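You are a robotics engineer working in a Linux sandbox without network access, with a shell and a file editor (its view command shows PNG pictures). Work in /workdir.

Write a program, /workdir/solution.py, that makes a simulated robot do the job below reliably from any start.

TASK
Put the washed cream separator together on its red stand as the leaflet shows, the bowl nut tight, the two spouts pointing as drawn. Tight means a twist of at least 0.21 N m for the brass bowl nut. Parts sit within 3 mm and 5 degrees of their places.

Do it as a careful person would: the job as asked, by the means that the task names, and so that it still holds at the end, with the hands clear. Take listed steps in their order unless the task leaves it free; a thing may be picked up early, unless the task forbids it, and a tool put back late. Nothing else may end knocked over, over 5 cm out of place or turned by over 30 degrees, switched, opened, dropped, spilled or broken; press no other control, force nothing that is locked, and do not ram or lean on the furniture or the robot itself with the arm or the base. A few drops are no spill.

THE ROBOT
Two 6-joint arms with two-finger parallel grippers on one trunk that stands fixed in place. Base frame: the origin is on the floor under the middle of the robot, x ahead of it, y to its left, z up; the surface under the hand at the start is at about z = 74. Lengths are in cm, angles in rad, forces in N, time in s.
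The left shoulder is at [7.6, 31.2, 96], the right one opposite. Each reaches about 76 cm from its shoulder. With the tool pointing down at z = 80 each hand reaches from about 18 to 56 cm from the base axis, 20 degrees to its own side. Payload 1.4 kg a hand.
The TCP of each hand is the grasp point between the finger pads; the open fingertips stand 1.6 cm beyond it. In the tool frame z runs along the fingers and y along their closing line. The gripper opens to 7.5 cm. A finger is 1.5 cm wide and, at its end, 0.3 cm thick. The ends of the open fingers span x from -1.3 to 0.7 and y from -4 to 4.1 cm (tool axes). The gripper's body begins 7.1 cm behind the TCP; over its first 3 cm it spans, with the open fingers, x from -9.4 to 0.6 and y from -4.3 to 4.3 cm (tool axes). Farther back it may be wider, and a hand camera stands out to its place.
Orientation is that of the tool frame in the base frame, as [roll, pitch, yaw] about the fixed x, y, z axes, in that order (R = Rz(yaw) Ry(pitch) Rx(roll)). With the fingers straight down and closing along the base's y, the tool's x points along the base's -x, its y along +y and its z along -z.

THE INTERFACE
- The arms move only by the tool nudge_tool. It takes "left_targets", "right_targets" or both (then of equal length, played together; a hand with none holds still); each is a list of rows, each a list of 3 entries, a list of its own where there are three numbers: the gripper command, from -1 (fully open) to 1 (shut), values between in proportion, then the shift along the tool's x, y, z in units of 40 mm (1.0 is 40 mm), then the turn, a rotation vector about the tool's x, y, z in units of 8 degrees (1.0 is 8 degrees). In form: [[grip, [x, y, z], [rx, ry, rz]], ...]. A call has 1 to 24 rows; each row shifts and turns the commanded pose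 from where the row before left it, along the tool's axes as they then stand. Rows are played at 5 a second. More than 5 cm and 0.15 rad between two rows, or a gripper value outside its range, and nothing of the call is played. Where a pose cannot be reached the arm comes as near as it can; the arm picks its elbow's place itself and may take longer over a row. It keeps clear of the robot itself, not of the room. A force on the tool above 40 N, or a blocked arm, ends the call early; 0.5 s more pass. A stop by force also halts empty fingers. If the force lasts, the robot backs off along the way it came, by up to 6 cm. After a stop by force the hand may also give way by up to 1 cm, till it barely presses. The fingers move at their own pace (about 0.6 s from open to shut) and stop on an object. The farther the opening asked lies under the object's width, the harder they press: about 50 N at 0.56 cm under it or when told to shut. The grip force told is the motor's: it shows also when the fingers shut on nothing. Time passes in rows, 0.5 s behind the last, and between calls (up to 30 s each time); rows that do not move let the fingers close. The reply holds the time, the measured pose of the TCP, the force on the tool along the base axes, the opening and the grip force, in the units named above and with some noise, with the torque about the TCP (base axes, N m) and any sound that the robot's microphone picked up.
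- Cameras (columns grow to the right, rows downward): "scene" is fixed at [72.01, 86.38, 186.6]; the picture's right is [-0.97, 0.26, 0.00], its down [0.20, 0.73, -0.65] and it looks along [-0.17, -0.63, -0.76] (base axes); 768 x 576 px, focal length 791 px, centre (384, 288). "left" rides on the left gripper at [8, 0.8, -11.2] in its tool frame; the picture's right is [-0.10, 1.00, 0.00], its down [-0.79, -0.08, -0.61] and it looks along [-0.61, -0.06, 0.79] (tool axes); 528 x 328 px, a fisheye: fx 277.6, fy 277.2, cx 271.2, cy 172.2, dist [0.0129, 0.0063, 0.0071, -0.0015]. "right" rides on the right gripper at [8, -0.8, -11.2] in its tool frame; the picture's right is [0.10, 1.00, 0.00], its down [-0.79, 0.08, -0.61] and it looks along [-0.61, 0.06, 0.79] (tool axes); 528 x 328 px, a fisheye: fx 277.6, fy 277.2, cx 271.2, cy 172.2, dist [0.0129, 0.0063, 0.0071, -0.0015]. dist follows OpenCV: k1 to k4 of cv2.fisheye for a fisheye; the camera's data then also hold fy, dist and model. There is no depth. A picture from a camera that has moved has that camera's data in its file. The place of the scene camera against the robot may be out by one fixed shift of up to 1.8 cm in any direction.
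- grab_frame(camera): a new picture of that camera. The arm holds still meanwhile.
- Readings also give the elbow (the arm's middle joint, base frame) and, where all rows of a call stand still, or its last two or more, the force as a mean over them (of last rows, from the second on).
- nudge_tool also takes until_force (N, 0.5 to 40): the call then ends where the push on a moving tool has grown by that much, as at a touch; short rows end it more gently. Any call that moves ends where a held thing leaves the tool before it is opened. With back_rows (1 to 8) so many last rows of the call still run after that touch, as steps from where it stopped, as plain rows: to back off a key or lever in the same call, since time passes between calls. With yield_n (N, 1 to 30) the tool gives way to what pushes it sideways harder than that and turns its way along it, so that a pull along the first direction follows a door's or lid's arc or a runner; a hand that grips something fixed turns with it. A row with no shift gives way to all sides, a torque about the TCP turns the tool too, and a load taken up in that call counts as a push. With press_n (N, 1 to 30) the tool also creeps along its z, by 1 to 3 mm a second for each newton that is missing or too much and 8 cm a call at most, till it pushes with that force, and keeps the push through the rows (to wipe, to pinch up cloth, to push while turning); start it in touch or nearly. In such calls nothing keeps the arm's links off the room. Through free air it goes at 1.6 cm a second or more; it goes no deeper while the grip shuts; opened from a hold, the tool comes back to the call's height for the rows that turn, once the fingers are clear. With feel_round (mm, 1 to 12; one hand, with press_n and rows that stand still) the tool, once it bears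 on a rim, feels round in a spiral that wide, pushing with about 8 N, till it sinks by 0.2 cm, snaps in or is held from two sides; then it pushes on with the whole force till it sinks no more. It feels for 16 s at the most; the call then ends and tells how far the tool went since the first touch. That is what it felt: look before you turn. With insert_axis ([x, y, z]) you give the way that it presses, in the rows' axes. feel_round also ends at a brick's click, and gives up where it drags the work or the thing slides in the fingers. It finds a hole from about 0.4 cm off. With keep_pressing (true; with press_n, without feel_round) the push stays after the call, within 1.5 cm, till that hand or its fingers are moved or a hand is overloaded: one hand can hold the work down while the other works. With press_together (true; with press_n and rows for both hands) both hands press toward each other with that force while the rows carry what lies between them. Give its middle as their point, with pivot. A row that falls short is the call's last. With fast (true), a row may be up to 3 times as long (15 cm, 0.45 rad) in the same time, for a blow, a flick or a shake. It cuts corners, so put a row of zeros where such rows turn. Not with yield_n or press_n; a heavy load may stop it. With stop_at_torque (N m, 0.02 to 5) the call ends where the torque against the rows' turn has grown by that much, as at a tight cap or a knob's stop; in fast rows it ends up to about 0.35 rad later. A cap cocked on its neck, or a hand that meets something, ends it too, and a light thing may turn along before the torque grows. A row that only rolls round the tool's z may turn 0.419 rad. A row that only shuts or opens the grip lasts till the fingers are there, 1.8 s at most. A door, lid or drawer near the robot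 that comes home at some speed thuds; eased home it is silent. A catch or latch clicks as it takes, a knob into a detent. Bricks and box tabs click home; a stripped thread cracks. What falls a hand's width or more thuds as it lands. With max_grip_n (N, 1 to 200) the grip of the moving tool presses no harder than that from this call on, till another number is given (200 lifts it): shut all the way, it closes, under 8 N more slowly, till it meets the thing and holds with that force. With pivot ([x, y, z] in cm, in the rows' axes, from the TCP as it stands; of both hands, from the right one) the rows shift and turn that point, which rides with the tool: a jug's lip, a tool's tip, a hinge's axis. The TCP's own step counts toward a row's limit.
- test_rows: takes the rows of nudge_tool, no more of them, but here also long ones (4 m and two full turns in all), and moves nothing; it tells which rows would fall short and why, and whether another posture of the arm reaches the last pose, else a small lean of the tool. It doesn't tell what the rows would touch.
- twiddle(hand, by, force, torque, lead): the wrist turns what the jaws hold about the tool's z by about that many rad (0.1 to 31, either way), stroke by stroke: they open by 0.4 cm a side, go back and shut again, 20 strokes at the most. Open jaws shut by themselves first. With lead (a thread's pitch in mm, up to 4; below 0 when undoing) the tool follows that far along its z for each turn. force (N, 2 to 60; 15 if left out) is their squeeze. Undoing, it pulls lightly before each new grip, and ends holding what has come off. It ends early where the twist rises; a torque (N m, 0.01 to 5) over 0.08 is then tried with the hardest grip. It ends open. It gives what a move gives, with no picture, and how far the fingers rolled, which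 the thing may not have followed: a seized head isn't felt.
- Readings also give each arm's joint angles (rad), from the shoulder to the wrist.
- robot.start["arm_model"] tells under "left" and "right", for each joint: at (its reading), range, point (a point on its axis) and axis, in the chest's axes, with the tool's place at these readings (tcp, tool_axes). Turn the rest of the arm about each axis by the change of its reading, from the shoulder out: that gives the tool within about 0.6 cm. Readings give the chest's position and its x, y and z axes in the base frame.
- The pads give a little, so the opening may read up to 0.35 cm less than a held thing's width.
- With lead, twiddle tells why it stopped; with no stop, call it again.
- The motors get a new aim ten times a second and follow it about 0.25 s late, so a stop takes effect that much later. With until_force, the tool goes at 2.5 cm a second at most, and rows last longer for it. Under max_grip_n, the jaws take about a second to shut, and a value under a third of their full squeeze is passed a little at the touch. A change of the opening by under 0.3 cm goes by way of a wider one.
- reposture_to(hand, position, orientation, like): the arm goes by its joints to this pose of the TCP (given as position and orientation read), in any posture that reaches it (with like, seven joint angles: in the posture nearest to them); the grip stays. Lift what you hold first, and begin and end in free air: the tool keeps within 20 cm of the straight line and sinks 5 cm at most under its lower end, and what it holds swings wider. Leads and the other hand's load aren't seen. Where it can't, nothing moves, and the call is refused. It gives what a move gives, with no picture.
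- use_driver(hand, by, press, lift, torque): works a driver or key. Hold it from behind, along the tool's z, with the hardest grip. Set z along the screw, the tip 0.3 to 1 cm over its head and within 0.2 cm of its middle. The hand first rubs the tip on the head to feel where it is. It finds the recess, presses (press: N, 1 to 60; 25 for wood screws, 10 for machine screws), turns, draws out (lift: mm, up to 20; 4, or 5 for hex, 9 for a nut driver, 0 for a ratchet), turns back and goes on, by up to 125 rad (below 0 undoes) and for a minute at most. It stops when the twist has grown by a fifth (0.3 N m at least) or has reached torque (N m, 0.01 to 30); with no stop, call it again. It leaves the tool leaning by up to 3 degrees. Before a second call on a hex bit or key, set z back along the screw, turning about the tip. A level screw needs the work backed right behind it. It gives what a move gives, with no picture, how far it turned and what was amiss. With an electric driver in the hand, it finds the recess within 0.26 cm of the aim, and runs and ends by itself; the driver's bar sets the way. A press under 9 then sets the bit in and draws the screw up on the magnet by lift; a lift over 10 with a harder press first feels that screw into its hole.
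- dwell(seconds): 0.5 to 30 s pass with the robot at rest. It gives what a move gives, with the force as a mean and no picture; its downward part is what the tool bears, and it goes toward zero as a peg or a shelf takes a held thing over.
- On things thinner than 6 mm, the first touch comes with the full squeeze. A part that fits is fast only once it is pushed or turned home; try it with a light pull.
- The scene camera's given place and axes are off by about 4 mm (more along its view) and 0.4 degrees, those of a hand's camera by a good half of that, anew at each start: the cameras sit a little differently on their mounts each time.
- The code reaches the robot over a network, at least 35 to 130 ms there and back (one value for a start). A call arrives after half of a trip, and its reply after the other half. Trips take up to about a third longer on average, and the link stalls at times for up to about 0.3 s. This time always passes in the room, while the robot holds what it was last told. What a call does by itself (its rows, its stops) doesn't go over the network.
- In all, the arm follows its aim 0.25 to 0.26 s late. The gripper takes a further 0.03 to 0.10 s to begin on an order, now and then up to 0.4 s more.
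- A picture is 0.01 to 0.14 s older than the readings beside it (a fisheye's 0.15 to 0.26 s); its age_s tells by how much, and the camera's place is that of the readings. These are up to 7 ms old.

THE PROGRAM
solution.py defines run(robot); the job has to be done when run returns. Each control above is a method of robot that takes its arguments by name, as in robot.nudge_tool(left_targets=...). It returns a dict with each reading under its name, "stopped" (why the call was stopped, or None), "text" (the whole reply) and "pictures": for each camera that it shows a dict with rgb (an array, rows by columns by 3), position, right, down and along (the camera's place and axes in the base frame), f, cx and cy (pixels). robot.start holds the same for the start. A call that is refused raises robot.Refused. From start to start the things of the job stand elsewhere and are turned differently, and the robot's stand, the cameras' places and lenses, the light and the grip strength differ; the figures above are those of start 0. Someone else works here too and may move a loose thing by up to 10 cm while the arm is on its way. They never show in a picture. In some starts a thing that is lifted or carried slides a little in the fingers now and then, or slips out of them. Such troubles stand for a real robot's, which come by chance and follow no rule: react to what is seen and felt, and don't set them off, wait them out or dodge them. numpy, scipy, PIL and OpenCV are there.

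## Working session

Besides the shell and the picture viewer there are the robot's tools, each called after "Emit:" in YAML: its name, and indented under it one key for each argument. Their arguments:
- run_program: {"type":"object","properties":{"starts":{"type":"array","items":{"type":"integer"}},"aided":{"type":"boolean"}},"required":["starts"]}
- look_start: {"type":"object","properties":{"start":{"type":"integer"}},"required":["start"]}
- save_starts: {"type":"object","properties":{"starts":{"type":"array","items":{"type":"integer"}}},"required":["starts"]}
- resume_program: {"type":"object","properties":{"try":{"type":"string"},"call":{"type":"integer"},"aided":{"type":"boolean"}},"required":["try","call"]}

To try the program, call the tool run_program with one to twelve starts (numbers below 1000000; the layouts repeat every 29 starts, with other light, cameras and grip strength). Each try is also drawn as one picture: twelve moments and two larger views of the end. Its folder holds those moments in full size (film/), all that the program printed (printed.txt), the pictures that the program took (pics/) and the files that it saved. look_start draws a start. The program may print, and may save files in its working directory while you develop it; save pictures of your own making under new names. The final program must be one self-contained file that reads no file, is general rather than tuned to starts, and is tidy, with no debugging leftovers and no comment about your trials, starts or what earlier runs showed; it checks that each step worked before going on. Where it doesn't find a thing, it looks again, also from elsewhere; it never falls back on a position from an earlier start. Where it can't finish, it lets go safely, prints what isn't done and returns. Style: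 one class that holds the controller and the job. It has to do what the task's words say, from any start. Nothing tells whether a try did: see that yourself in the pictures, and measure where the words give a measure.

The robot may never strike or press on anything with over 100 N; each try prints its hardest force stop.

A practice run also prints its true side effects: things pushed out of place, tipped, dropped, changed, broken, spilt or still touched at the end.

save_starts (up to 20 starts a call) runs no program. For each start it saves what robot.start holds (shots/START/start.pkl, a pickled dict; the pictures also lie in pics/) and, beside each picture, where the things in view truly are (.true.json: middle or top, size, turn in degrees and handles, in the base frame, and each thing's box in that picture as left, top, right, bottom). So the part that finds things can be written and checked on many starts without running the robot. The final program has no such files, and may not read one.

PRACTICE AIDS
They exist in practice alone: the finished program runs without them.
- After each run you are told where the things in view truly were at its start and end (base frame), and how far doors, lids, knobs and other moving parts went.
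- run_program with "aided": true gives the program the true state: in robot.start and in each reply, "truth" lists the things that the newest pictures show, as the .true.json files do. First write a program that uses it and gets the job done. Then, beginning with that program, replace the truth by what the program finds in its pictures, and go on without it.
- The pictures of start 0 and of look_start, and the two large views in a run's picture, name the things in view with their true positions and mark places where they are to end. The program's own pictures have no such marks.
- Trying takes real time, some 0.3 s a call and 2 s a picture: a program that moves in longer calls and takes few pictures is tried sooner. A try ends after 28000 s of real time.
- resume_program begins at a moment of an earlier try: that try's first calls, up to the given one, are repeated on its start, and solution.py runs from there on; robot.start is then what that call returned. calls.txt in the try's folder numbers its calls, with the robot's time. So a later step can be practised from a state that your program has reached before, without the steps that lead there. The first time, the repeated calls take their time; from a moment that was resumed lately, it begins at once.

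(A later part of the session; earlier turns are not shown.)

```bash
cd /workdir; cat src/c_filter.py
```

```text
# ---------------------------------------------------------------- the parts and how they go together

def grip(width, opening, floor, band, force, wall=0.0, slant=0.0, steepest=np.pi / 2, dislike=0.0):
    """A way to hold a part: across its middle, or by its wall at the given radius.

    The fingertips end floor above the part's foot, and the pads bear band above them.
    Tilted by more than steepest, the hand's camera sees too little of the part.
    """
    return Record(width=width, opening=opening, floor=floor, band=band, force=force, wall=wall, slant=slant,
                  steepest=steepest, dislike=dislike)


DISC_GRIPS = (grip(5.35, 7, -.6, .7, 12), grip(5.3, 7, .05, .15, 8, dislike=3))
GRIPS = {
    "base": (grip(1.2, 4, 2.2, 1.4, 30), grip(1.2, 4, 5.6, 1.4, 30)),
    "ring": (grip(6.5, 7.5, .05, .3, 12, steepest=46 * DEG),),
    "holder": (grip(1.78, 4.5, 2.1, 1.1, 20),),
    "silver disc": DISC_GRIPS,
    "brass disc": DISC_GRIPS,
    "hood": (grip(6.4, 7.5, .8, 1, 25), grip(3.38, 5.5, 5.2, .45, 25, dislike=0.3)),
    "nut": (grip(2.9, 4.4, .35, .65, 20),),
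    "white spout": (grip(.32, 1.5, 5.1, .9, 200, wall=5.64),),
    "yellow spout": (grip(.32, 2, 1.9, 1.2, 200, wall=5.64),),
    "chamber": (grip(.32, 2, 1.7, 1.1, 200, wall=5.64),),
    "float": (grip(5.2, 6.6, .85, .65, 15),),
    "tank": (grip(.25, 2.2, 6.2, 1.3, 200, wall=8.25, slant=10.5 * DEG),),
    "plug": (grip(2.16, 4, 7.7, 1, 25),),
}
FLANGE_GRIP = grip(6.9, 7.5, .05, .6, 200)
FINGERTIP = np.array([0.5, 0.0, 1.6])
NUT_HOME, NUT_PITCH, NUT_TWIST = 15.1, 0.15, 0.32


def fitting(kind, onto, gates, seat, drop=0.0, turn=None, snug=False):
    """One step of the leaflet. Heights are those of the part's foot over the table.

    At each gate the part begins to pass something; it is let go drop above its seat.
    turn is the direction of its pipe, counted from that of the stand's label.
    A snug part has to be worked into its seat.
    """
    return Record(kind=kind, onto=onto, gates=gates, seat=seat, drop=drop, turn=turn, snug=snug)


LEAFLET = (
    fitting("base", "stand", (8.8,), 7.8),
    fitting("ring", "base", (16.6, 9.0), 8.6, drop=0.1, snug=True),
    fitting("holder", "base", (16.6, 14.8), 9.0),
    *(fitting("silver disc", "base", (16.6, 14.8, 11.9), 9.0 + 0.385 * n, drop=0.5) for n in range(1, 7)),
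    fitting("brass disc", "base", (16.6, 14.8), 11.7, drop=0.5),
    fitting("hood", "base", (16.6, 11.8), 9.1),
    fitting("nut", "base", (16.6,), 16.0),
    fitting("white spout", "stand", (16.6, 7.6), 7.0, turn=-90 * DEG),
    fitting("yellow spout", "white spout", (16.6, 13.6), 13.0, turn=90 * DEG),
    fitting("chamber", "yellow spout", (17.0,), 16.4),
    fitting("float", "chamber", (20.0, 18.1), 17.4),
    fitting("tank", "chamber", (20.0,), 19.4),
    fitting("plug", "tank", (27.9, 21.4), 20.4),
)
NEEDED = Counter(["stand"] + [step.kind for step in LEAFLET])
INNER_PARTS = ("holder", "silver disc", "brass disc")
AWKWARD, IMPOSSIBLE = 3.0, 45.0
TILTS = np.r_[0:45:5, 45:78:2.5] * DEG
BEARINGS = np.arange(36) * 10 * DEG
LOOKOUTS = (((0, 22, 24), (-35, 18, 30), (0, 3, 30), (40, 18, 30)), ((15, 30, 12), (-20, 25, 15), (55, 20, 20)))


def grip_poses(way, short=0.0):
    """The tool in a part's frame for each tilt (and side of a wall), stopping short of its middle by so much."""
    slope = np.tan(TILTS) + 1e-6
    behind = np.minimum(way.band * slope, 2.2)
    ahead = np.minimum(way.band / slope, np.cos(TILTS) + (way.band - np.sin(TILTS)) * np.tan(42 * DEG - TILTS))
    tips = np.outer((behind - ahead) / 2, heading(0.0)) - way.band * UP
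    aside = np.sqrt(max(way.wall ** 2 - short ** 2, 0))
    return np.concatenate([pose([-short, side * aside, way.floor + way.band], spin([-side * way.slant, 0, 0]))
                           @ pose(tips, tool_axes(0, TILTS)) @ pose(-FINGERTIP)
                           for side in ((-1, 1) if way.wall else (0,))])


def lift_for(thing):
    """How far a thing has to rise to come clear of what it lies on."""
    if thing.fitted:
        return thing.fitted.gates[0] + 2 - thing.fitted.seat
    return max(RESTS[thing.kind].height - LOOKS[thing.kind].foot + 1 if thing.kind in RESTS else 0, 2.5)


class Mishap(Exception):
    """A step went wrong and has to be tried again."""


class Unfinished(Exception):
    """The job cannot be finished."""


# ---------------------------------------------------------------- the robot and its job

# The filter's state: for each arm its joint errors, the tilt of its root, the error of its camera's
# mount, a slack that changes from place to place, and how far a held part has slid in its fingers;
# then the fixed camera's error; then the places of the things.
ARM_SPREAD = np.r_[[1.0 * DEG] * 3, [3 * DEG] * 3, 0, .003, .003, .012, .012, 0, [2.0] * 3, [.4 * DEG] * 3,
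                   [.25] * 3, [.3 * DEG] * 3, [.08] * 3, [.13 * DEG] * 3, [0] * 6]
SHIFT, ROOT, MOUNT, SLACK, SLIDE = slice(12, 15), slice(15, 18), slice(18, 24), slice(24, 30), slice(30, 36)
STATE = {"left": slice(0, 36), "right": slice(36, 72), "scene": slice(72, 78)}
SLIDE_SPREAD = np.array([0.2, 0.12, 0.2, 2 * DEG, 4 * DEG, 2 * DEG])
SCENE_SPREAD = np.r_[[1.0] * 3, [.45 * DEG] * 3]


class Assembler:
    """Finds the parts, moves the arms and puts the separator together."""

    def __init__(self, robot):
        self.robot = robot
        self.readings = robot.start
        self.state = np.zeros(STATE["scene"].stop)
        self.spread = np.diag(np.r_[ARM_SPREAD, ARM_SPREAD, SCENE_SPREAD] ** 2)
        self.things = []
        self.rests = []
        self.failures = []
        self.bare_table = np.zeros(len(SPOTS), bool)
        self.arms = {}
        for hand in HANDS:
            reading = self.reading(hand)
            mount = inverse(reading) @ picture_pose(robot.start["pictures"][hand])
            self.arms[hand] = Record(aim=reading, lead=np.zeros(6), grip=-1.0, mount=mount, looked_from=reading,
                                     held=None, grasp=None, way=None, hold_seen=False)
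            # However the joints are off, the fingertips lie close to where they are read.
            nudged = self.tool(hand, errors=1e-4 * np.eye(len(ARM_SPREAD)))
            slopes = np.zeros((3, len(self.state)))
            slopes[:, STATE[hand]] = step_between(reading, nudged)[:, :3].T / 1e-4
            doubt = slopes @ self.spread @ slopes.T + 0.7 ** 2 * np.eye(3)
            self.spread -= self.spread @ slopes.T @ np.linalg.solve(doubt, slopes @ self.spread)

    # ------------------------------------------------------------ where things are

    def reading(self, hand):
        axes = Rotation.from_euler("xyz", self.readings[hand + "_orientation"]).as_matrix()
        return pose(self.readings[hand + "_position"], axes)

    def width(self, hand):
        return self.readings[hand + "_width"]

    def tool(self, hand, reading=None, errors=None):
        """Where the tool truly is when it reads so."""
        reading = self.reading(hand) if reading is None else reading
        errors = self.state[STATE[hand]] if errors is None else errors
        joints = joints_for(hand, reading)[0]
        bent = arm_chain(hand, joints + joint_errors(hand, joints, errors))[0]
        root = pose(arm_base(hand), spin(errors[..., ROOT])) @ pose(-arm_base(hand))
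        return stepped(root @ bent, errors[..., SLACK])

    def joints(self, hand, tool, rounds=12):
        """The joint readings that truly bring the tool to this pose, and the spare reach."""
        errors = self.state[STATE[hand]]
        tool = pose(arm_base(hand), spin(-errors[ROOT])) @ pose(-arm_base(hand)) @ stepped(tool, -errors[SLACK])
        true, spare = joints_for(hand, tool)
        joints, shifted_spare = joints_for(hand, pose(-errors[SHIFT]) @ tool)
        joints = joints - errors[:6]
        for _ in range(rounds):
            joints[..., 2] = np.maximum(joints[..., 2], 0.2)
            joints += 0.7 * (true - joints - joint_errors(hand, joints, errors))
        return joints, np.minimum(spare, 2 * shifted_spare - spare)

    def camera_pose(self, view, errors=None):
        errors = self.state[STATE[view.camera]] if errors is None else errors
        if view.camera == "scene":
            return stepped(view.given, errors)
        mount = self.arms[view.camera].mount
        return self.tool(view.camera, view.given @ inverse(mount), errors) @ stepped(mount, errors[..., MOUNT])

    def named(self, kind):
        return [thing for thing in self.things if thing.kind == kind]

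    def same(self, thing):
        """This record's own entry for a thing out of an imagined scene, or the other way round."""
        return next(other for other in self.things if other.slot == thing.slot)

    def waiting(self, kind):
        """The things of this kind that are still to be fitted, the nearest first."""
        return sorted((thing for thing in self.named(kind) if not thing.fitted),
                      key=lambda thing: min(level_gap(self.place(thing), arm_base(hand)) for hand in HANDS))

    def holder(self, thing):
        return next((hand for hand in HANDS if self.arms[hand].held is thing), None)

    def standing(self):
        return [thing for thing in self.things if not self.holder(thing)]

    def place(self, thing):
        return self.state[thing.slot]

    def hold(self, hand, errors=None):
        """The pose of the held part in the tool's frame."""
        errors = self.state[STATE[hand]] if errors is None else errors
        return stepped(np.eye(4), errors[..., SLIDE]) @ self.arms[hand].grasp

    def thing_pose(self, thing):
        """The pose of a thing's foot; its x runs toward its label or pipe."""
        hand = self.holder(thing)
        return self.tool(hand) @ self.hold(hand) if hand else pose(self.place(thing), spin(thing.yaw * UP))

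    def fade(self, hand, part, kept, spread):
        """Keeps only this share of what is known about a part of an arm's state, and adds this doubt."""
        slot = np.arange(len(self.state))[STATE[hand]][part]
        self.state[slot] *= kept
        self.spread[slot] *= kept
        self.spread[:, slot] *= kept
        self.spread[slot, slot] += spread ** 2

    def add_thing(self, kind, place, spread):
        size = len(self.state)
        thing = Record(kind=kind, slot=slice(size, size + 3), shape=SHAPES[kind], yaw=0.0, yaw_doubt=np.pi,
                       wobble=0.0, home=place, fitted=None, resting=kind in RESTS and place[2] > TABLE + 1)
        self.state, self.spread = np.pad(self.state, (0, 3)), np.pad(self.spread, (0, 3))
        self.things.append(thing)
        self.set_place(thing, place, spread)
        return thing

    def forget(self, thing):
        self.things = [other for other in self.things if other is not thing]

    def set_place(self, thing, place, spread, carrier=None):
        """Starts a thing's place anew; standing on a carrier, it shares the doubt about that one's place."""
        self.state[thing.slot] = place
        self.spread[thing.slot] = self.spread[carrier.slot] if carrier else 0
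        self.spread[:, thing.slot] = self.spread[:, carrier.slot] if carrier else 0
        self.spread[thing.slot, thing.slot] += np.diag(np.square(spread))

    def assume(self, thing, target):
        """Notes that a thing has left its place, and with a target that it now stands there."""
        if thing.resting:
            self.rests.append((RESTS[thing.kind], np.r_[self.place(thing)[:2], TABLE]))
        thing.resting, thing.fitted = False, target.step if target and target.carrier else None
        if target:
            doubt = (0.07, 0.07, 0.15) if target.carrier else (0.5, 0.5, 0.15)
            self.set_place(thing, [*self.centre(target)[:2], TABLE + target.seat], doubt, target.carrier)

    def imagined(self):
        """A copy of the scene as it is known, to try out later steps on."""
        twin = copy(self)
        twin.state, twin.spread, twin.rests = self.state.copy(), self.spread.copy(), list(self.rests)
        twin.things = [copy(thing) for thing in self.things]
        return twin

    def all_rests(self):
        """The shapes and places of the pegs and rails, whether their parts are still on them or not."""
        return self.rests + [(RESTS[t.kind], np.r_[self.place(t)[:2], TABLE]) for t in self.things if t.resting]

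    # ------------------------------------------------------------ learning from pictures

    def behind_arms(self, view, points):
        """Which points are out of the picture, or behind an arm."""
        eye = view.pose[:3, 3]
        hidden = ~in_picture(view, project(view, points))
        lengths = np.linalg.norm(points - eye, axis=1, keepdims=True)
        for hand, (tool, width) in view.hands.items():
            if hand == view.camera:
                to_tool = inverse(tool)
                hidden |= behind_gripper(width, transform(to_tool, points), transform(to_tool, eye)[0])
            else:
                centres, radii = view.spheres[hand]
                along = (points - eye) / lengths @ (centres - eye).T
                aside = ((centres - eye) ** 2).sum(1) - along ** 2
                hidden |= ((aside < (radii + 0.3) ** 2) & (along > 0) & (along < lengths)).any(1)
        return hidden

    def hidden(self, view, points, but):
        """Which points are out of sight, not counting what this thing hides."""
        eye = view.pose[:3, 3]
        hidden, rays = self.behind_arms(view, points), unit(points - eye)
        for other in self.things:
            if other is not but:
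                frame = self.thing_pose(other)
                middle = transform(frame, other.shape.height / 2 * UP)[0] - eye
                size = np.hypot(other.shape.radius, other.shape.height / 2)
                near = ~hidden & (middle @ middle - (rays @ middle) ** 2 < size ** 2)
                if near.any():
                    back = inverse(frame)
                    hidden[near] = behind_turned(other.shape, transform(back, points[near]), transform(back, eye)[0])
        return hidden

    def tracer(self, view, thing):
        """A function that gives the visible outline of this thing at a pose."""
        def trace(frame):
            eye = transform(inverse(frame), view.pose[:3, 3])[0]
            points, directions = turned_outline(thing.shape, eye, 3 * np.linalg.norm(eye) / view.focal[0])
            points, directions = transform(frame, points), directions @ frame[:3, :3].T
            seen = ~self.hidden(view, points, thing) & ((points[:, 2] > TABLE + 4.2) | (thing.kind != "plug"))
            return points[seen], directions[seen]
        return trace

    def absorb(self, view, fit, slopes, spread):
        """Updates the filter from a fit whose guess depended on the state by slopes and had this covariance."""
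        gain = self.spread @ slopes.T @ np.linalg.inv(spread)
        self.state = self.state + gain @ fit.step
        self.spread = self.spread - gain @ (spread - fit.covariance) @ gain.T
        self.locate(view)

    def locate(self, view):
        """Sets where the camera and the arms were when the picture was taken."""
        view.pose = self.camera_pose(view)
        view.hands = {hand: (self.tool(hand, reading), width) for hand, (reading, width) in view.readings.items()}
        view.spheres = {hand: arm_spheres(hand, *view.hands[hand])[:2] for hand in HANDS}

    def camera_slopes(self, view, point):
        """How a body at this point seems to shift and turn in the view as the state changes."""
        errors = self.state[STATE[view.camera]]
        moves = step_between(view.pose, self.camera_pose(view, errors + 1e-4 * np.eye(len(errors)))) / 1e-4
        moves[:, :3] += np.cross(moves[:, 3:], point - view.pose[:3, 3])
        slopes = np.zeros((6, len(self.state)))
        slopes[:, STATE[view.camera]] = -moves.T
        return slopes

    def measure(self, view, thing):
        """Fits a thing's outline near where it is believed to be; None if too little shows or is known."""
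        frame, hand = self.thing_pose(thing), self.holder(thing)
        slopes = self.camera_slopes(view, frame[:3, 3])
        if hand:
            errors = self.state[STATE[hand]] + 1e-4 * np.eye(len(ARM_SPREAD))
            nudged = self.tool(hand, errors=errors) @ self.hold(hand, errors)
            slopes[:, STATE[hand]] += step_between(frame, nudged).T / 1e-4
        else:
            slopes[:3, thing.slot] = np.eye(3)
        away = frame[:3, 3] - view.pose[:3, 3]
        depth = 0.01 * away @ away / view.focal[0] / np.sqrt(thing.shape.radius) + 0.002
        noise = np.diag(np.r_[[0.015 + 0.2 * np.linalg.norm(away) / view.focal[0]] * 3,
                              [0.5 * DEG + thing.wobble] * 2, 0.5 * DEG] ** 2)
        noise[:3, :3] += np.outer(unit(away), unit(away)) * (4 * depth) ** 2
        spread = slopes @ self.spread @ slopes.T + noise
        across = np.cross(np.eye(3), unit(away))
        doubt = np.sqrt(np.linalg.eigvalsh(across @ spread[:3, :3] @ across.T)[-1])
        if doubt > 0.5 * thing.shape.radius + 0.3 and thing.kind != "stand" and hand != view.camera:
            return None
        fit = fit_outline(view, self.tracer(view, thing), frame, spread)
        if fit is None or fit.points < 30 + 30 * min(doubt, 2):
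            return None
        fit.slopes, fit.prior, fit.good = slopes, spread, fit.score > 0.28 + 0.05 * min(doubt, 1) and fit.surprise < 25
        return fit

    def sight(self, view, thing):
        """Looks for a thing where it is believed to be; True if it is there, None if out of sight."""
        fit = view.fits[thing.slot.start] = self.measure(view, thing)
        if fit and fit.good:
            self.absorb(view, fit, fit.slopes, fit.prior)
        return fit and bool(fit.good)

    def sight_mark(self, view, thing):
        """Measures which way a thing's label or pipe points; True if it shows."""
        frame, eye = self.thing_pose(thing), view.pose[:3, 3]

        def marks(frames):
            eyes = transform(inverse(frames), eye)[:, 0]
            mark = mark_outline(thing.kind, eyes)
            points, _, on, beside = transform(frames, mark)
            hidden = behind_turned(thing.shape, mark[0].reshape(-1, 3), np.repeat(eyes, mark.shape[2], 0))
            shown = ~(hidden | self.hidden(view, points.reshape(-1, 3), thing)).reshape(len(frames), -1)
            return points, mark[1] @ np.swapaxes(frames[:, :3, :3], 1, 2), on, beside, shown

        def trace(frame):
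            points, directions, _, _, shown = marks(frame[None])
            return points[shown], directions[shown]

        turns = wrap(np.arange(240) * 1.5 * DEG)
        frames = frame @ pose(axes=spin(turns[:, None] * UP))
        points, directions, on, beside, shown = marks(frames)
        pixels, normals, _ = outline_in(view, points.reshape(-1, 3), directions.reshape(-1, 3))
        colours = colour_map(view, "brass" if thing.kind == "yellow spout" else "white")
        merits = (edge_strength(view, pixels, normals).reshape(shown.shape)
                  + 0.6 * (sample(colours, project(view, on)) - sample(colours, project(view, beside))))
        merits = (merits * shown).mean(1)
        expected = np.abs(turns) < 3 * thing.yaw_doubt + 4 * DEG
        if shown[0].mean() > 0.7 and merits.max() > merits[expected].max() + 0.25:
            thing.yaw_doubt, expected = np.pi, True
        best = np.argmax(merits * expected)
        spread = np.diag(np.r_[[0.04] * 3, 0.4 * DEG, 0.4 * DEG, 3 * DEG] ** 2)
        fit = merits[best] > 0.6 and fit_outline(view, trace, frames[best], spread)
        if not fit or fit.score < 0.35:
            return False
        turn, doubt = wrap(azimuth(fit.pose[:3, 0]) - azimuth(frame[:3, 0])), fit.covariance[5, 5] + (0.6 * DEG) ** 2
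        gain = thing.yaw_doubt ** 2 / (thing.yaw_doubt ** 2 + doubt)
        thing.yaw, thing.yaw_doubt = thing.yaw + gain * turn, max(np.sqrt(gain * doubt), 0.5 * DEG)
        if self.holder(thing):
            self.arms[self.holder(thing)].grasp @= pose(axes=spin(gain * turn * UP))
        return True

    def sight_held(self, view):
        """Measures how the held part lies in the fingers, even if it has slid or swung; True if it is seen there."""
        hand, held = view.camera, self.arms[view.camera].held
        state, spread, best = self.state, self.spread, Record(merit=0, fit=None, state=self.state, spread=self.spread)
        way = self.arms[hand].way
        sinks = np.arange(0, min(2.1, held.shape.height - way.floor if way.floor > 0 else 0.1))
        guesses = [(0, 0, 0.5)] + [(sink, swing, 2) for swing in (0, -16, 16, -34, 34) for sink in sinks]
        for sink, swing, looseness in guesses:
            self.state, self.spread = state.copy(), spread.copy()
            self.state[STATE[hand]][SLIDE] += np.r_[-sink * self.tool(hand)[2, :3], 0, swing * DEG, 0]
            self.fade(hand, SLIDE, 1, looseness * SLIDE_SPREAD)
            fit = self.measure(view, held)
            merit = (fit.score - 0.2 - 0.04 * looseness) * np.sqrt(fit.points) if fit and fit.good else 0
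            if merit > best.merit:
                best = Record(merit=merit, fit=fit, state=self.state, spread=self.spread)
            if merit and fit.score > 0.45 + 0.05 * looseness:
                break
        self.state, self.spread, view.fits[held.slot.start] = best.state, best.spread, best.fit
        if best.fit:
            self.absorb(view, best.fit, best.fit.slopes, best.fit.prior)
        return bool(best.fit)

    def find_fingers(self, view):
        """Learns from the fingers in the picture how the camera sits on its hand."""
        hand = view.camera
        tool = self.tool(hand)
        points, directions = finger_outline(self.width(hand))
        slopes = self.camera_slopes(view, tool[:3, 3])
        slopes[:, :STATE[hand].start + MOUNT.start] = slopes[:, STATE[hand].start + MOUNT.stop:] = 0
        spread = slopes @ self.spread @ slopes.T + np.diag(np.r_[[0.02] * 3, [0.3 * DEG] * 3] ** 2)
        fit = fit_outline(view, lambda frame: (transform(frame, points), directions @ frame[:3, :3].T), tool, spread)
        if fit.score > 0.3:
            self.absorb(view, fit, slopes, spread)

    def take_view(self, camera, picture=None):
        """Takes a picture; an arm's slack is the less known the farther it has moved."""
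        view = make_view(picture or self.robot.grab_frame(camera=camera)["pictures"][camera])
        view.camera = camera
        view.readings = {hand: (self.reading(hand), self.width(hand)) for hand in HANDS}
        if camera in HANDS:
            arm = self.arms[camera]
            moved = step_between(arm.looked_from, self.reading(camera))
            arm.looked_from = self.reading(camera)
            kept = np.exp(-np.linalg.norm(moved[:3]) / 25 - np.linalg.norm(moved[3:]) - 0.02)
            self.fade(camera, SLACK, kept, np.sqrt(1 - kept ** 2) * ARM_SPREAD[SLACK])
        self.locate(view)
        return view

    def examine(self, view, things):
        """Measures the places of these things, and again if that has shifted the camera far."""
        spread = self.spread
        for _ in range(3):
            self.spread = spread
            self.locate(view)
            before = view.pose
            for thing in sorted(things, key=lambda t: (t.kind != "stand", -t.shape.radius)):
                if np.linalg.norm(self.thing_pose(thing)[:3, 3] - view.pose[:3, 3]) < view.focal[0] / 3.6:
                    view.found[thing.slot.start] = self.sight(view, thing)
            if np.linalg.norm(step_between(before, view.pose)[3:]) < 1.2 * DEG:
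                break
        for thing in things:
            if seen(view, thing) and thing.kind in ("stand", *PIPES):
                self.sight_mark(view, thing)

    def look(self, camera, also=()):
        """Takes a picture and learns from it where arm, held part and the things in view are.

        The inner parts of the bowl look too much alike to serve as landmarks, unless they are asked for.
        """
        view = self.take_view(camera)
        held = self.arms[camera].held if camera in HANDS else None
        if held:
            view.found[held.slot.start] = self.sight_held(view)
        elif camera in HANDS and self.width(camera) > 7.3:
            self.find_fingers(view)
        self.examine(view, [thing for thing in self.things if thing is not held
                            and not (thing.fitted and thing.kind in INNER_PARTS and thing not in also)])
        if held and held.kind in PIPES and seen(view, held):
            self.sight_mark(view, held)
        return view
```

```bash
cd /workdir; cat src/d_find.py src/e_plan.py
```

```text
    # ------------------------------------------------------------ finding things

    def discover(self, view, kind, place):
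        """Adds a thing that this view shows at this place; it shares the doubt about that camera."""
        self.locate(view)
        thing = self.add_thing(kind, place, (0.4, 0.4, 0.03))
        ray = place - view.pose[:3, 3]
        slopes = (np.outer(ray / ray[2], UP) - np.eye(3)) @ self.camera_slopes(view, place)[:3]
        slopes[:, thing.slot] = np.eye(3)
        self.spread[thing.slot] = slopes @ self.spread
        self.spread[:, thing.slot] = self.spread @ slopes.T
        return thing

    def agreement(self, views, source, kind, place):
        """How much all the views that show this place look like a thing of this kind standing there."""
        shape, total, weight = SHAPES[kind], 0.2, 0.5
        nearby = place + np.mgrid[-0.6:0.7:0.15, -0.6:0.7:0.15, :1].reshape(3, -1).T
        for view in views:
            if view is source or (any(view.found.values()) and any(source.found.values())):
                shown = 1 - self.hidden(view, place + surface_points(shape, 30) + 0.1 * UP, None).mean()
                sharpness = view.focal[0] / np.linalg.norm(place - view.pose[:3, 3])
                share = np.clip(4 * shown - 2.4, 0, 1) * np.clip(sharpness / 2 - 1.4, 0, 1)
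                if share > 0:
                    total += share * likeness(view, colour_map(view, LOOKS[kind].colour), shape, nearby).max()
                    weight += share
        return total / weight

    def is_free(self, kind, near, places):
        free = level_gap(places, places if near is None else near) < 16
        for other in self.standing():
            free &= level_gap(places, self.place(other)) > SHAPES[kind].radius + other.shape.radius - 0.6
        return free

    def missing(self, kind):
        return NEEDED[kind] - len(self.named(kind))

    def search(self, views, kinds=LOOKS, least=0.58, near=None):
        """Adds the missing things that these views show, anywhere or within reach of a shove from near."""
        finds = []
        for view in views:
            for other in views:
                self.locate(other)
            for kind in filter(self.missing, kinds):
                for foot in {LOOKS[kind].foot} if near is None else {LOOKS[kind].foot, 0}:
                    places = likely_places(view, kind, foot, partial(self.is_free, kind, near))
                    finds += [(self.agreement(views, view, kind, find.place), kind, view, find.place)
                              for find in places[:2 * self.missing(kind) + 3] if find.merit > least]
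            # Plain cases are settled at once; doubtful ones wait for all the views.
            sure = least if view is views[-1] else 0.76
            for merit, kind, source, place in sorted(finds, key=lambda find: -find[0]):
                if merit > sure and self.missing(kind) and self.is_free(kind, near, place):
                    thing = self.discover(source, kind, place)
                    for other in sorted(views, key=lambda other: other is not source):
                        self.examine(other, [thing])

    def note_bare_table(self, view):
        pixels = project(view, SPOTS)
        green = sample(colour_map(view, "table"), pixels[None])[0] > 0.5
        self.bare_table |= green & ~self.behind_arms(view, SPOTS)

    def look_round(self, lookouts):
        """Pictures from each hand, at these swings from the stand's direction, tilts and stand-offs."""
        views = []
        for hand in HANDS:
            stands = [self.place(stand) for stand in self.named("stand")] or [np.array([48.0, 0, TABLE])]
            way = stands[0] - arm_base(hand)
            for swing, tilt, standoff in lookouts:
                swing = max(azimuth(way) * SIDE[hand] + swing * DEG, -65 * DEG)
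                goal = self.around(hand, swing, np.clip(np.hypot(*way[:2]) - standoff, 27, 45), 101, tilt * DEG)
                if self.risk(hand, goal[None], 7.5)[0] < 0.9:
                    self.travel(hand, goal, rest=3)
                    views.append(self.look(hand))
            self.park(hand)
        return views

    def survey(self):
        """Finds the stand and the parts."""
        views = [self.take_view("scene", self.robot.start["pictures"]["scene"])]
        for hand in HANDS:
            self.park(hand)
        views.append(self.look("scene"))
        self.search(views, ["stand"])
        self.search(views, ["chamber", "yellow spout", "float"], least=0.7)
        views += self.look_round(LOOKOUTS[0])
        self.search(views)
        for view in views:
            self.note_bare_table(view)
        self.loose("stand")

    def find_again(self, view, thing):
        """Searches for a thing that this view missed, and for any neighbours that went with it."""
        views, near = [view, self.look("scene")], self.place(thing).copy()
        for other in self.standing():
            sightings = [seen(each, other) for each in views]
            if other is thing or (False in sightings and True not in sightings and not other.fitted):
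                self.forget(other)
        self.search(views, near=near)

    def approach(self, point, standoff=12):
        """Points the hand that gets there best at a place, so that its camera sees it from close by."""
        standoffs = standoff + np.array([0, 8, 16])[:, None, None]
        tools = pose(point, tool_axes(BEARINGS[:, None], TILTS[:13:2])) @ pose(-standoffs[..., None] * UP)
        wishes = 0.05 * standoffs + 0.4 * TILTS[:13:2]
        costs = np.array([penalty(self.risk(hand, tools, 7.5, carrying=None, alone=True)) + wishes
                          + 0.3 * wrap(bearing_of(tools) - azimuth(point - arm_base(hand))) ** 2
                          + 0.01 * level_gap(self.tool(hand)[:3, 3], point) for hand in HANDS])
        side, *best = np.unravel_index(costs.argmin(), costs.shape)
        hand = HANDS[side]
        self.park(OTHER[hand])
        self.arms[hand].grip = -1.0
        self.travel(hand, tools[tuple(best)], rest=3)
        return hand

    def look_near(self, place):
        """Searches for missing things round a place."""
        for hand in HANDS:
            self.park(hand)
        self.search([self.look("scene"), self.look(self.approach(place, 22))], near=place)

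    def loose(self, kind):
        """The things of this kind that are still to be fitted; looks from elsewhere until there is one."""
        for lookouts in (None, *LOOKOUTS):
            if lookouts:
                self.search(self.look_round(lookouts) + [self.look("scene")], least=0.5)
            if self.waiting(kind):
                return self.waiting(kind)
        raise Unfinished(f"the {kind} is nowhere to be seen")

    # ------------------------------------------------------------ planning

    def gaps(self, points, but=None, table=True):
        """How far points are from the things, their rests and the table."""
        gaps = points[..., 2] - (TABLE if table else 0)
        standing = [thing for thing in self.standing() if thing is not but]
        solids = [(thing.shape, self.thing_pose(thing)) for thing in standing]
        solids += [(shape, pose(place)) for shape, place in self.all_rests()]
        for shape, frame in solids:
            middle = transform(frame, shape.height / 2 * UP)[0]
            near = ((points - middle) ** 2).sum(-1) < (np.hypot(shape.radius, shape.height / 2) + 7) ** 2
            gaps[near] = np.minimum(gaps[near], gap_to(shape, transform(inverse(frame), points[near])))
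        for thing in standing:
            if thing.kind in PIPES:
                axis, radius = PIPES[thing.kind]
                gaps = np.minimum(gaps, distances(points, transform(self.thing_pose(thing), axis)).min(-1) - radius)
        return gaps

    def risk(self, hand, tools, opening, carrying=False, alone=False):
        """How close each pose comes to the arm's limits or to an obstacle: 0 is well clear, 1 just passable."""
        joints, spare = self.joints(hand, tools, rounds=4)
        margin = np.minimum(joints - JOINT_LOW, JOINT_HIGH - joints).min(-1)
        risk = np.max([closeness(margin, 0.05, 0.3), closeness(joints[..., 2], 0.33, 0.8),
                       closeness(spare, 0.4, 3)], 0)
        reachable = risk < 2
        tools, arm, other = tools[reachable], self.arms[hand], OTHER[hand]
        centres, radii, is_finger = arm_spheres(hand, tools, opening)
        least, ample = np.where(is_finger, 0.03, 0.5), np.where(is_finger, 0.4, 2.0)
        if carrying is not False:
            least, ample = least + 0.4, ample + 2.5
        if carrying:
            load = transform(tools @ self.hold(hand), outer_points(arm.held.kind))
            centres = np.concatenate([centres, load], -2)
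            radii, least, ample = (np.pad(v, (0, load.shape[-2]), constant_values=fill)
                                   for v, fill in ((radii, 0.2), (least, 0.4), (ample, 3)))
        outside = np.linalg.norm(np.maximum(np.maximum(PLATFORM[0] - centres, centres - PLATFORM[1]), 0), axis=-1)
        own_root = level_gap(transform(tools, np.array([8, 0, -11.6]))[..., 0, :], arm_base(hand))
        terms = [closeness(self.gaps(centres) - radii, least, ample).max(-1, initial=0),
                 closeness(outside - radii, 0, 2).max(-1, initial=0), closeness(own_root, 9, 13), risk[reachable]]
        if not alone:
            terms.append(crowding(centres, radii, arm_spheres(other, self.tool(other), self.width(other))))
        risk[reachable] = np.max(terms, 0)
        return risk

    def target(self, step, spot=None):
        """Where a step's part is to go: onto its carrier, or for the time being onto a spot of the table."""
        stand = self.named("stand")[0]
        target = Record(**vars(step), step=step, spot=spot, carrier=(self.named(step.onto) or [stand])[0],
                        yaw=None if step.turn is None else stand.yaw + step.turn)
        if spot is not None:
            target.seat, target.drop = spot[2] - TABLE, max(0.1, step.drop)
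            target.gates = (max(RESTS[step.kind].height if step.kind in RESTS else 0, target.seat + 1),)
            target.carrier, target.yaw, target.snug = None, None, False
        target.heights = TABLE + np.array([target.seat + target.drop, target.gates[0] + 2])
        return target

    def centre(self, target):
        return self.place(target.carrier) if target.carrier else target.spot

    def station_cost(self, hand, centre, heights, turns, grips, opening):
        """What it costs to have a part at these heights over centre, for each of its turns and each grip."""
        places = np.array([(*centre[:2], height) for height in heights])
        tools = pose(places[:, None, None], spin(turns[:, None] * UP)[:, None]) @ grips
        risk = self.risk(hand, tools, opening, alone=True).max(0)
        askew = wrap(bearing_of(tools[0]) - azimuth(centre - arm_base(hand)))
        return penalty(risk) + 0.08 * askew ** 2

    def plan(self, thing, target):
        """The best hand and grip with which to take a thing to a target, and which way the hand then points."""
        place, best = self.place(thing), Record(cost=np.inf)
        turn = 0.0 if target.yaw is None else target.yaw - thing.yaw
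        left_to_turn = np.abs(wrap(BEARINGS - BEARINGS[:, None]))[..., None] * (target.yaw is not None)
        for short in (0.0, 1.0, 2.0, 3.0):
            for hand, way in product(HANDS, GRIPS[thing.kind]):
                if short > way.wall / 2.5 + 0.1 or level_gap(place, arm_base(hand)) > 82:
                    continue
                grips = grip_poses(way)
                rise = max(lift_for(thing), thing.shape.height - way.floor + 1)
                taking = self.station_cost(hand, place, place[2] + np.array([0, rise]), BEARINGS,
                                           grip_poses(way, short), way.opening)
                putting = self.station_cost(hand, self.centre(target), target.heights, BEARINGS + turn, grips,
                                            way.opening)
                for failure in self.failures:
                    if (failure.thing.kind, failure.hand) == (thing.kind, hand):
                        taking += 0.4 * (np.abs(wrap(BEARINGS - failure.bearing)) < 15 * DEG)[:, None]
                tilts = np.resize(TILTS, len(grips))
                costs = (taking[:, None] + putting + 0.4 * (tilts - 30 * DEG) ** 2 + 1.5 * (tilts > way.steepest)
                         + 0.5 * short + way.dislike + 0.5 * (left_to_turn > 0.01) + 0.6 * left_to_turn)
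                bearing, _, index = np.unravel_index(costs.argmin(), costs.shape)
                if costs.min() < best.cost:
                    best = Record(cost=costs.min(), hand=hand, thing=thing, way=way, bearing=BEARINGS[bearing],
                                  approach=grip_poses(way, short)[index], grip=grips[index])
            if best.cost < 2:
                break
        return best

    def free_spots(self, thing):
        """Spots of bare table with room for this thing and the fingers, the handiest first."""
        self.note_bare_table(self.look("scene"))
        bare = np.pad(self.bare_table.reshape(SPOT_GRID).astype(np.uint8), 1)
        room = cv2.distanceTransform(bare, cv2.DIST_L2, 0)[1:-1, 1:-1].ravel() - thing.shape.radius
        span = np.hypot(*outer_points(thing.kind)[:, :2].T).max()
        clearance = np.min([self.gaps(SPOTS + height * UP, thing, table=False) for height in (1, 4)], 0) - span
        reach = np.array([np.abs(level_gap(SPOTS, arm_base(hand)) - 42) for hand in HANDS])
        costs = reach.min(0) + 0.2 * reach.max(0) - 2 * np.minimum(clearance, 6)
        spots = []
        for index in np.argsort(costs):
            if room[index] > 1 and clearance[index] > 1.5 and all(level_gap(SPOTS[index], s) > 8 for s in spots):
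                spots.append(SPOTS[index])
        return spots[:10]

    def plan_relay(self, thing, step, later, spots):
        """The best of these spots to take a thing to first; later is the scene when its turn comes."""
        best = Record(cost=np.inf)
        for spot in spots:
            twin, target = later.imagined(), self.target(step, spot)
            twin.assume(twin.same(thing), target)
            onward = twin.plan(twin.same(thing), twin.target(step)).cost
            if onward < AWKWARD:
                plan = self.plan(thing, target)
                if plan.cost + onward < best.cost:
                    best = Record(cost=plan.cost + onward, plan=plan, target=target)
        return best

    def best_yaw(self, hand, target):
        """The yaw at which the part, as it lies in the fingers, is best put down, and what that costs."""
        arm = self.arms[hand]
        offsets = np.arange(-180, 180, 5) * DEG
        costs = self.station_cost(hand, self.centre(target), target.heights, offsets + (target.yaw or 0),
                                  inverse(self.hold(hand))[None], arm.way.opening)[:, 0]
        wishes = (target.yaw is not None) * (0.8 * (np.abs(offsets) > 0.01) + 0.6 * np.abs(offsets))
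        best = np.argmin(costs + wishes)
        return offsets[best] + (target.yaw or 0), costs[best]

    def plan_turning(self, base, nut):
        """The best way for one hand to steady the bowl by its flange while the other turns the nut in strokes."""
        best, way, turns = Record(cost=np.inf), GRIPS["nut"][0], spin(BEARINGS[:, None] * UP)[:, None]
        grips = grip_poses(way)[::2]
        for short, hand in product((0.0, 0.7, 1.4, 2.1), HANDS):
            if best.cost < 3 + short and hand == HANDS[0]:
                break
            holds = pose(self.place(base), turns) @ grip_poses(FLANGE_GRIP, short)[-2:]
            holding = self.risk(OTHER[hand], np.array([holds, holds @ pose(-5 * UP)]), 7.5, alone=True).max(0)
            tools = pose(np.r_[self.place(base)[:2], TABLE + NUT_HOME], turns) @ grips
            turning = self.risk(hand, np.array([tools, raised(tools, 3)]), way.opening, alone=True).max(0)
            centres, radii, _ = arm_spheres(hand, tools[turning < 1.2], way.opening)
            for hold, risk in zip(holds[holding < 1.5], holding[holding < 1.5]):
                if penalty(risk) + 1.5 * short > best.cost:
                    continue
                risks = turning.copy()
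                near = crowding(centres, radii, arm_spheres(OTHER[hand], hold, 7.5))
                risks[turning < 1.2] = np.maximum(turning[turning < 1.2], near)
                for steps in range(2, 13):
                    worst = np.max([np.roll(risks, k, 0) for k in range(steps + 1)], 0)
                    costs = penalty(risk) + 1.5 * short + 2 * penalty(worst) + 12 / steps
                    start, index = np.unravel_index(costs.argmin(), costs.shape)
                    if costs.min() < best.cost:
                        best = Record(cost=costs.min(), hand=hand, hold=pose(-self.place(base)) @ hold,
                                      grip=grips[index], start=BEARINGS[start], stroke=BEARINGS[steps])
        return best

    def route(self, hand, start, goal):
        """The legs of the safest short way between two poses, and its highest risk."""
        base, top = arm_base(hand), max(start[2, 3], goal[2, 3])

        def drawn_in(end, height, back):
            out = (end[:3, 3] - base) * [1, 1, 0]
            back = np.clip(np.linalg.norm(out) - 30, 0, back)
            return pose((height - end[2, 3]) * UP - back * unit(out)) @ end

        routes = []
        for rise, back, upright in product((0, 3, 6, 10, 15), (0, 5, 12, 25, 99), (False, True)):
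            first, last = drawn_in(start, top + rise, back), drawn_in(goal, top + rise, back)
            over_start, over_goal = (drawn_in(end, top + rise if upright else end[2, 3], 0) for end in (start, goal))
            middle = sweep(hand, first, last) if back == 99 else line(first, last)
            legs = [line(start, over_start), line(over_start, first), middle, line(last, over_goal), line(over_goal, goal)]
            routes.append([leg for leg in legs if leg_length(leg) > 0.01] or [middle])
        best = Record(cost=np.inf)
        for legs in sorted(routes, key=lambda legs: sum(map(leg_length, legs))):
            lengths = np.array([leg_length(leg) for leg in legs])
            if 0.05 * lengths.sum() > best.cost:
                break
            risks = self.risk(hand, np.array(legs), self.width(hand), carrying=self.arms[hand].held and True)
            cost = lengths @ (0.05 + penalty(risks).mean(1))
            if cost < best.cost:
                best = Record(cost=cost, legs=legs, risk=risks.max())
        return best
```

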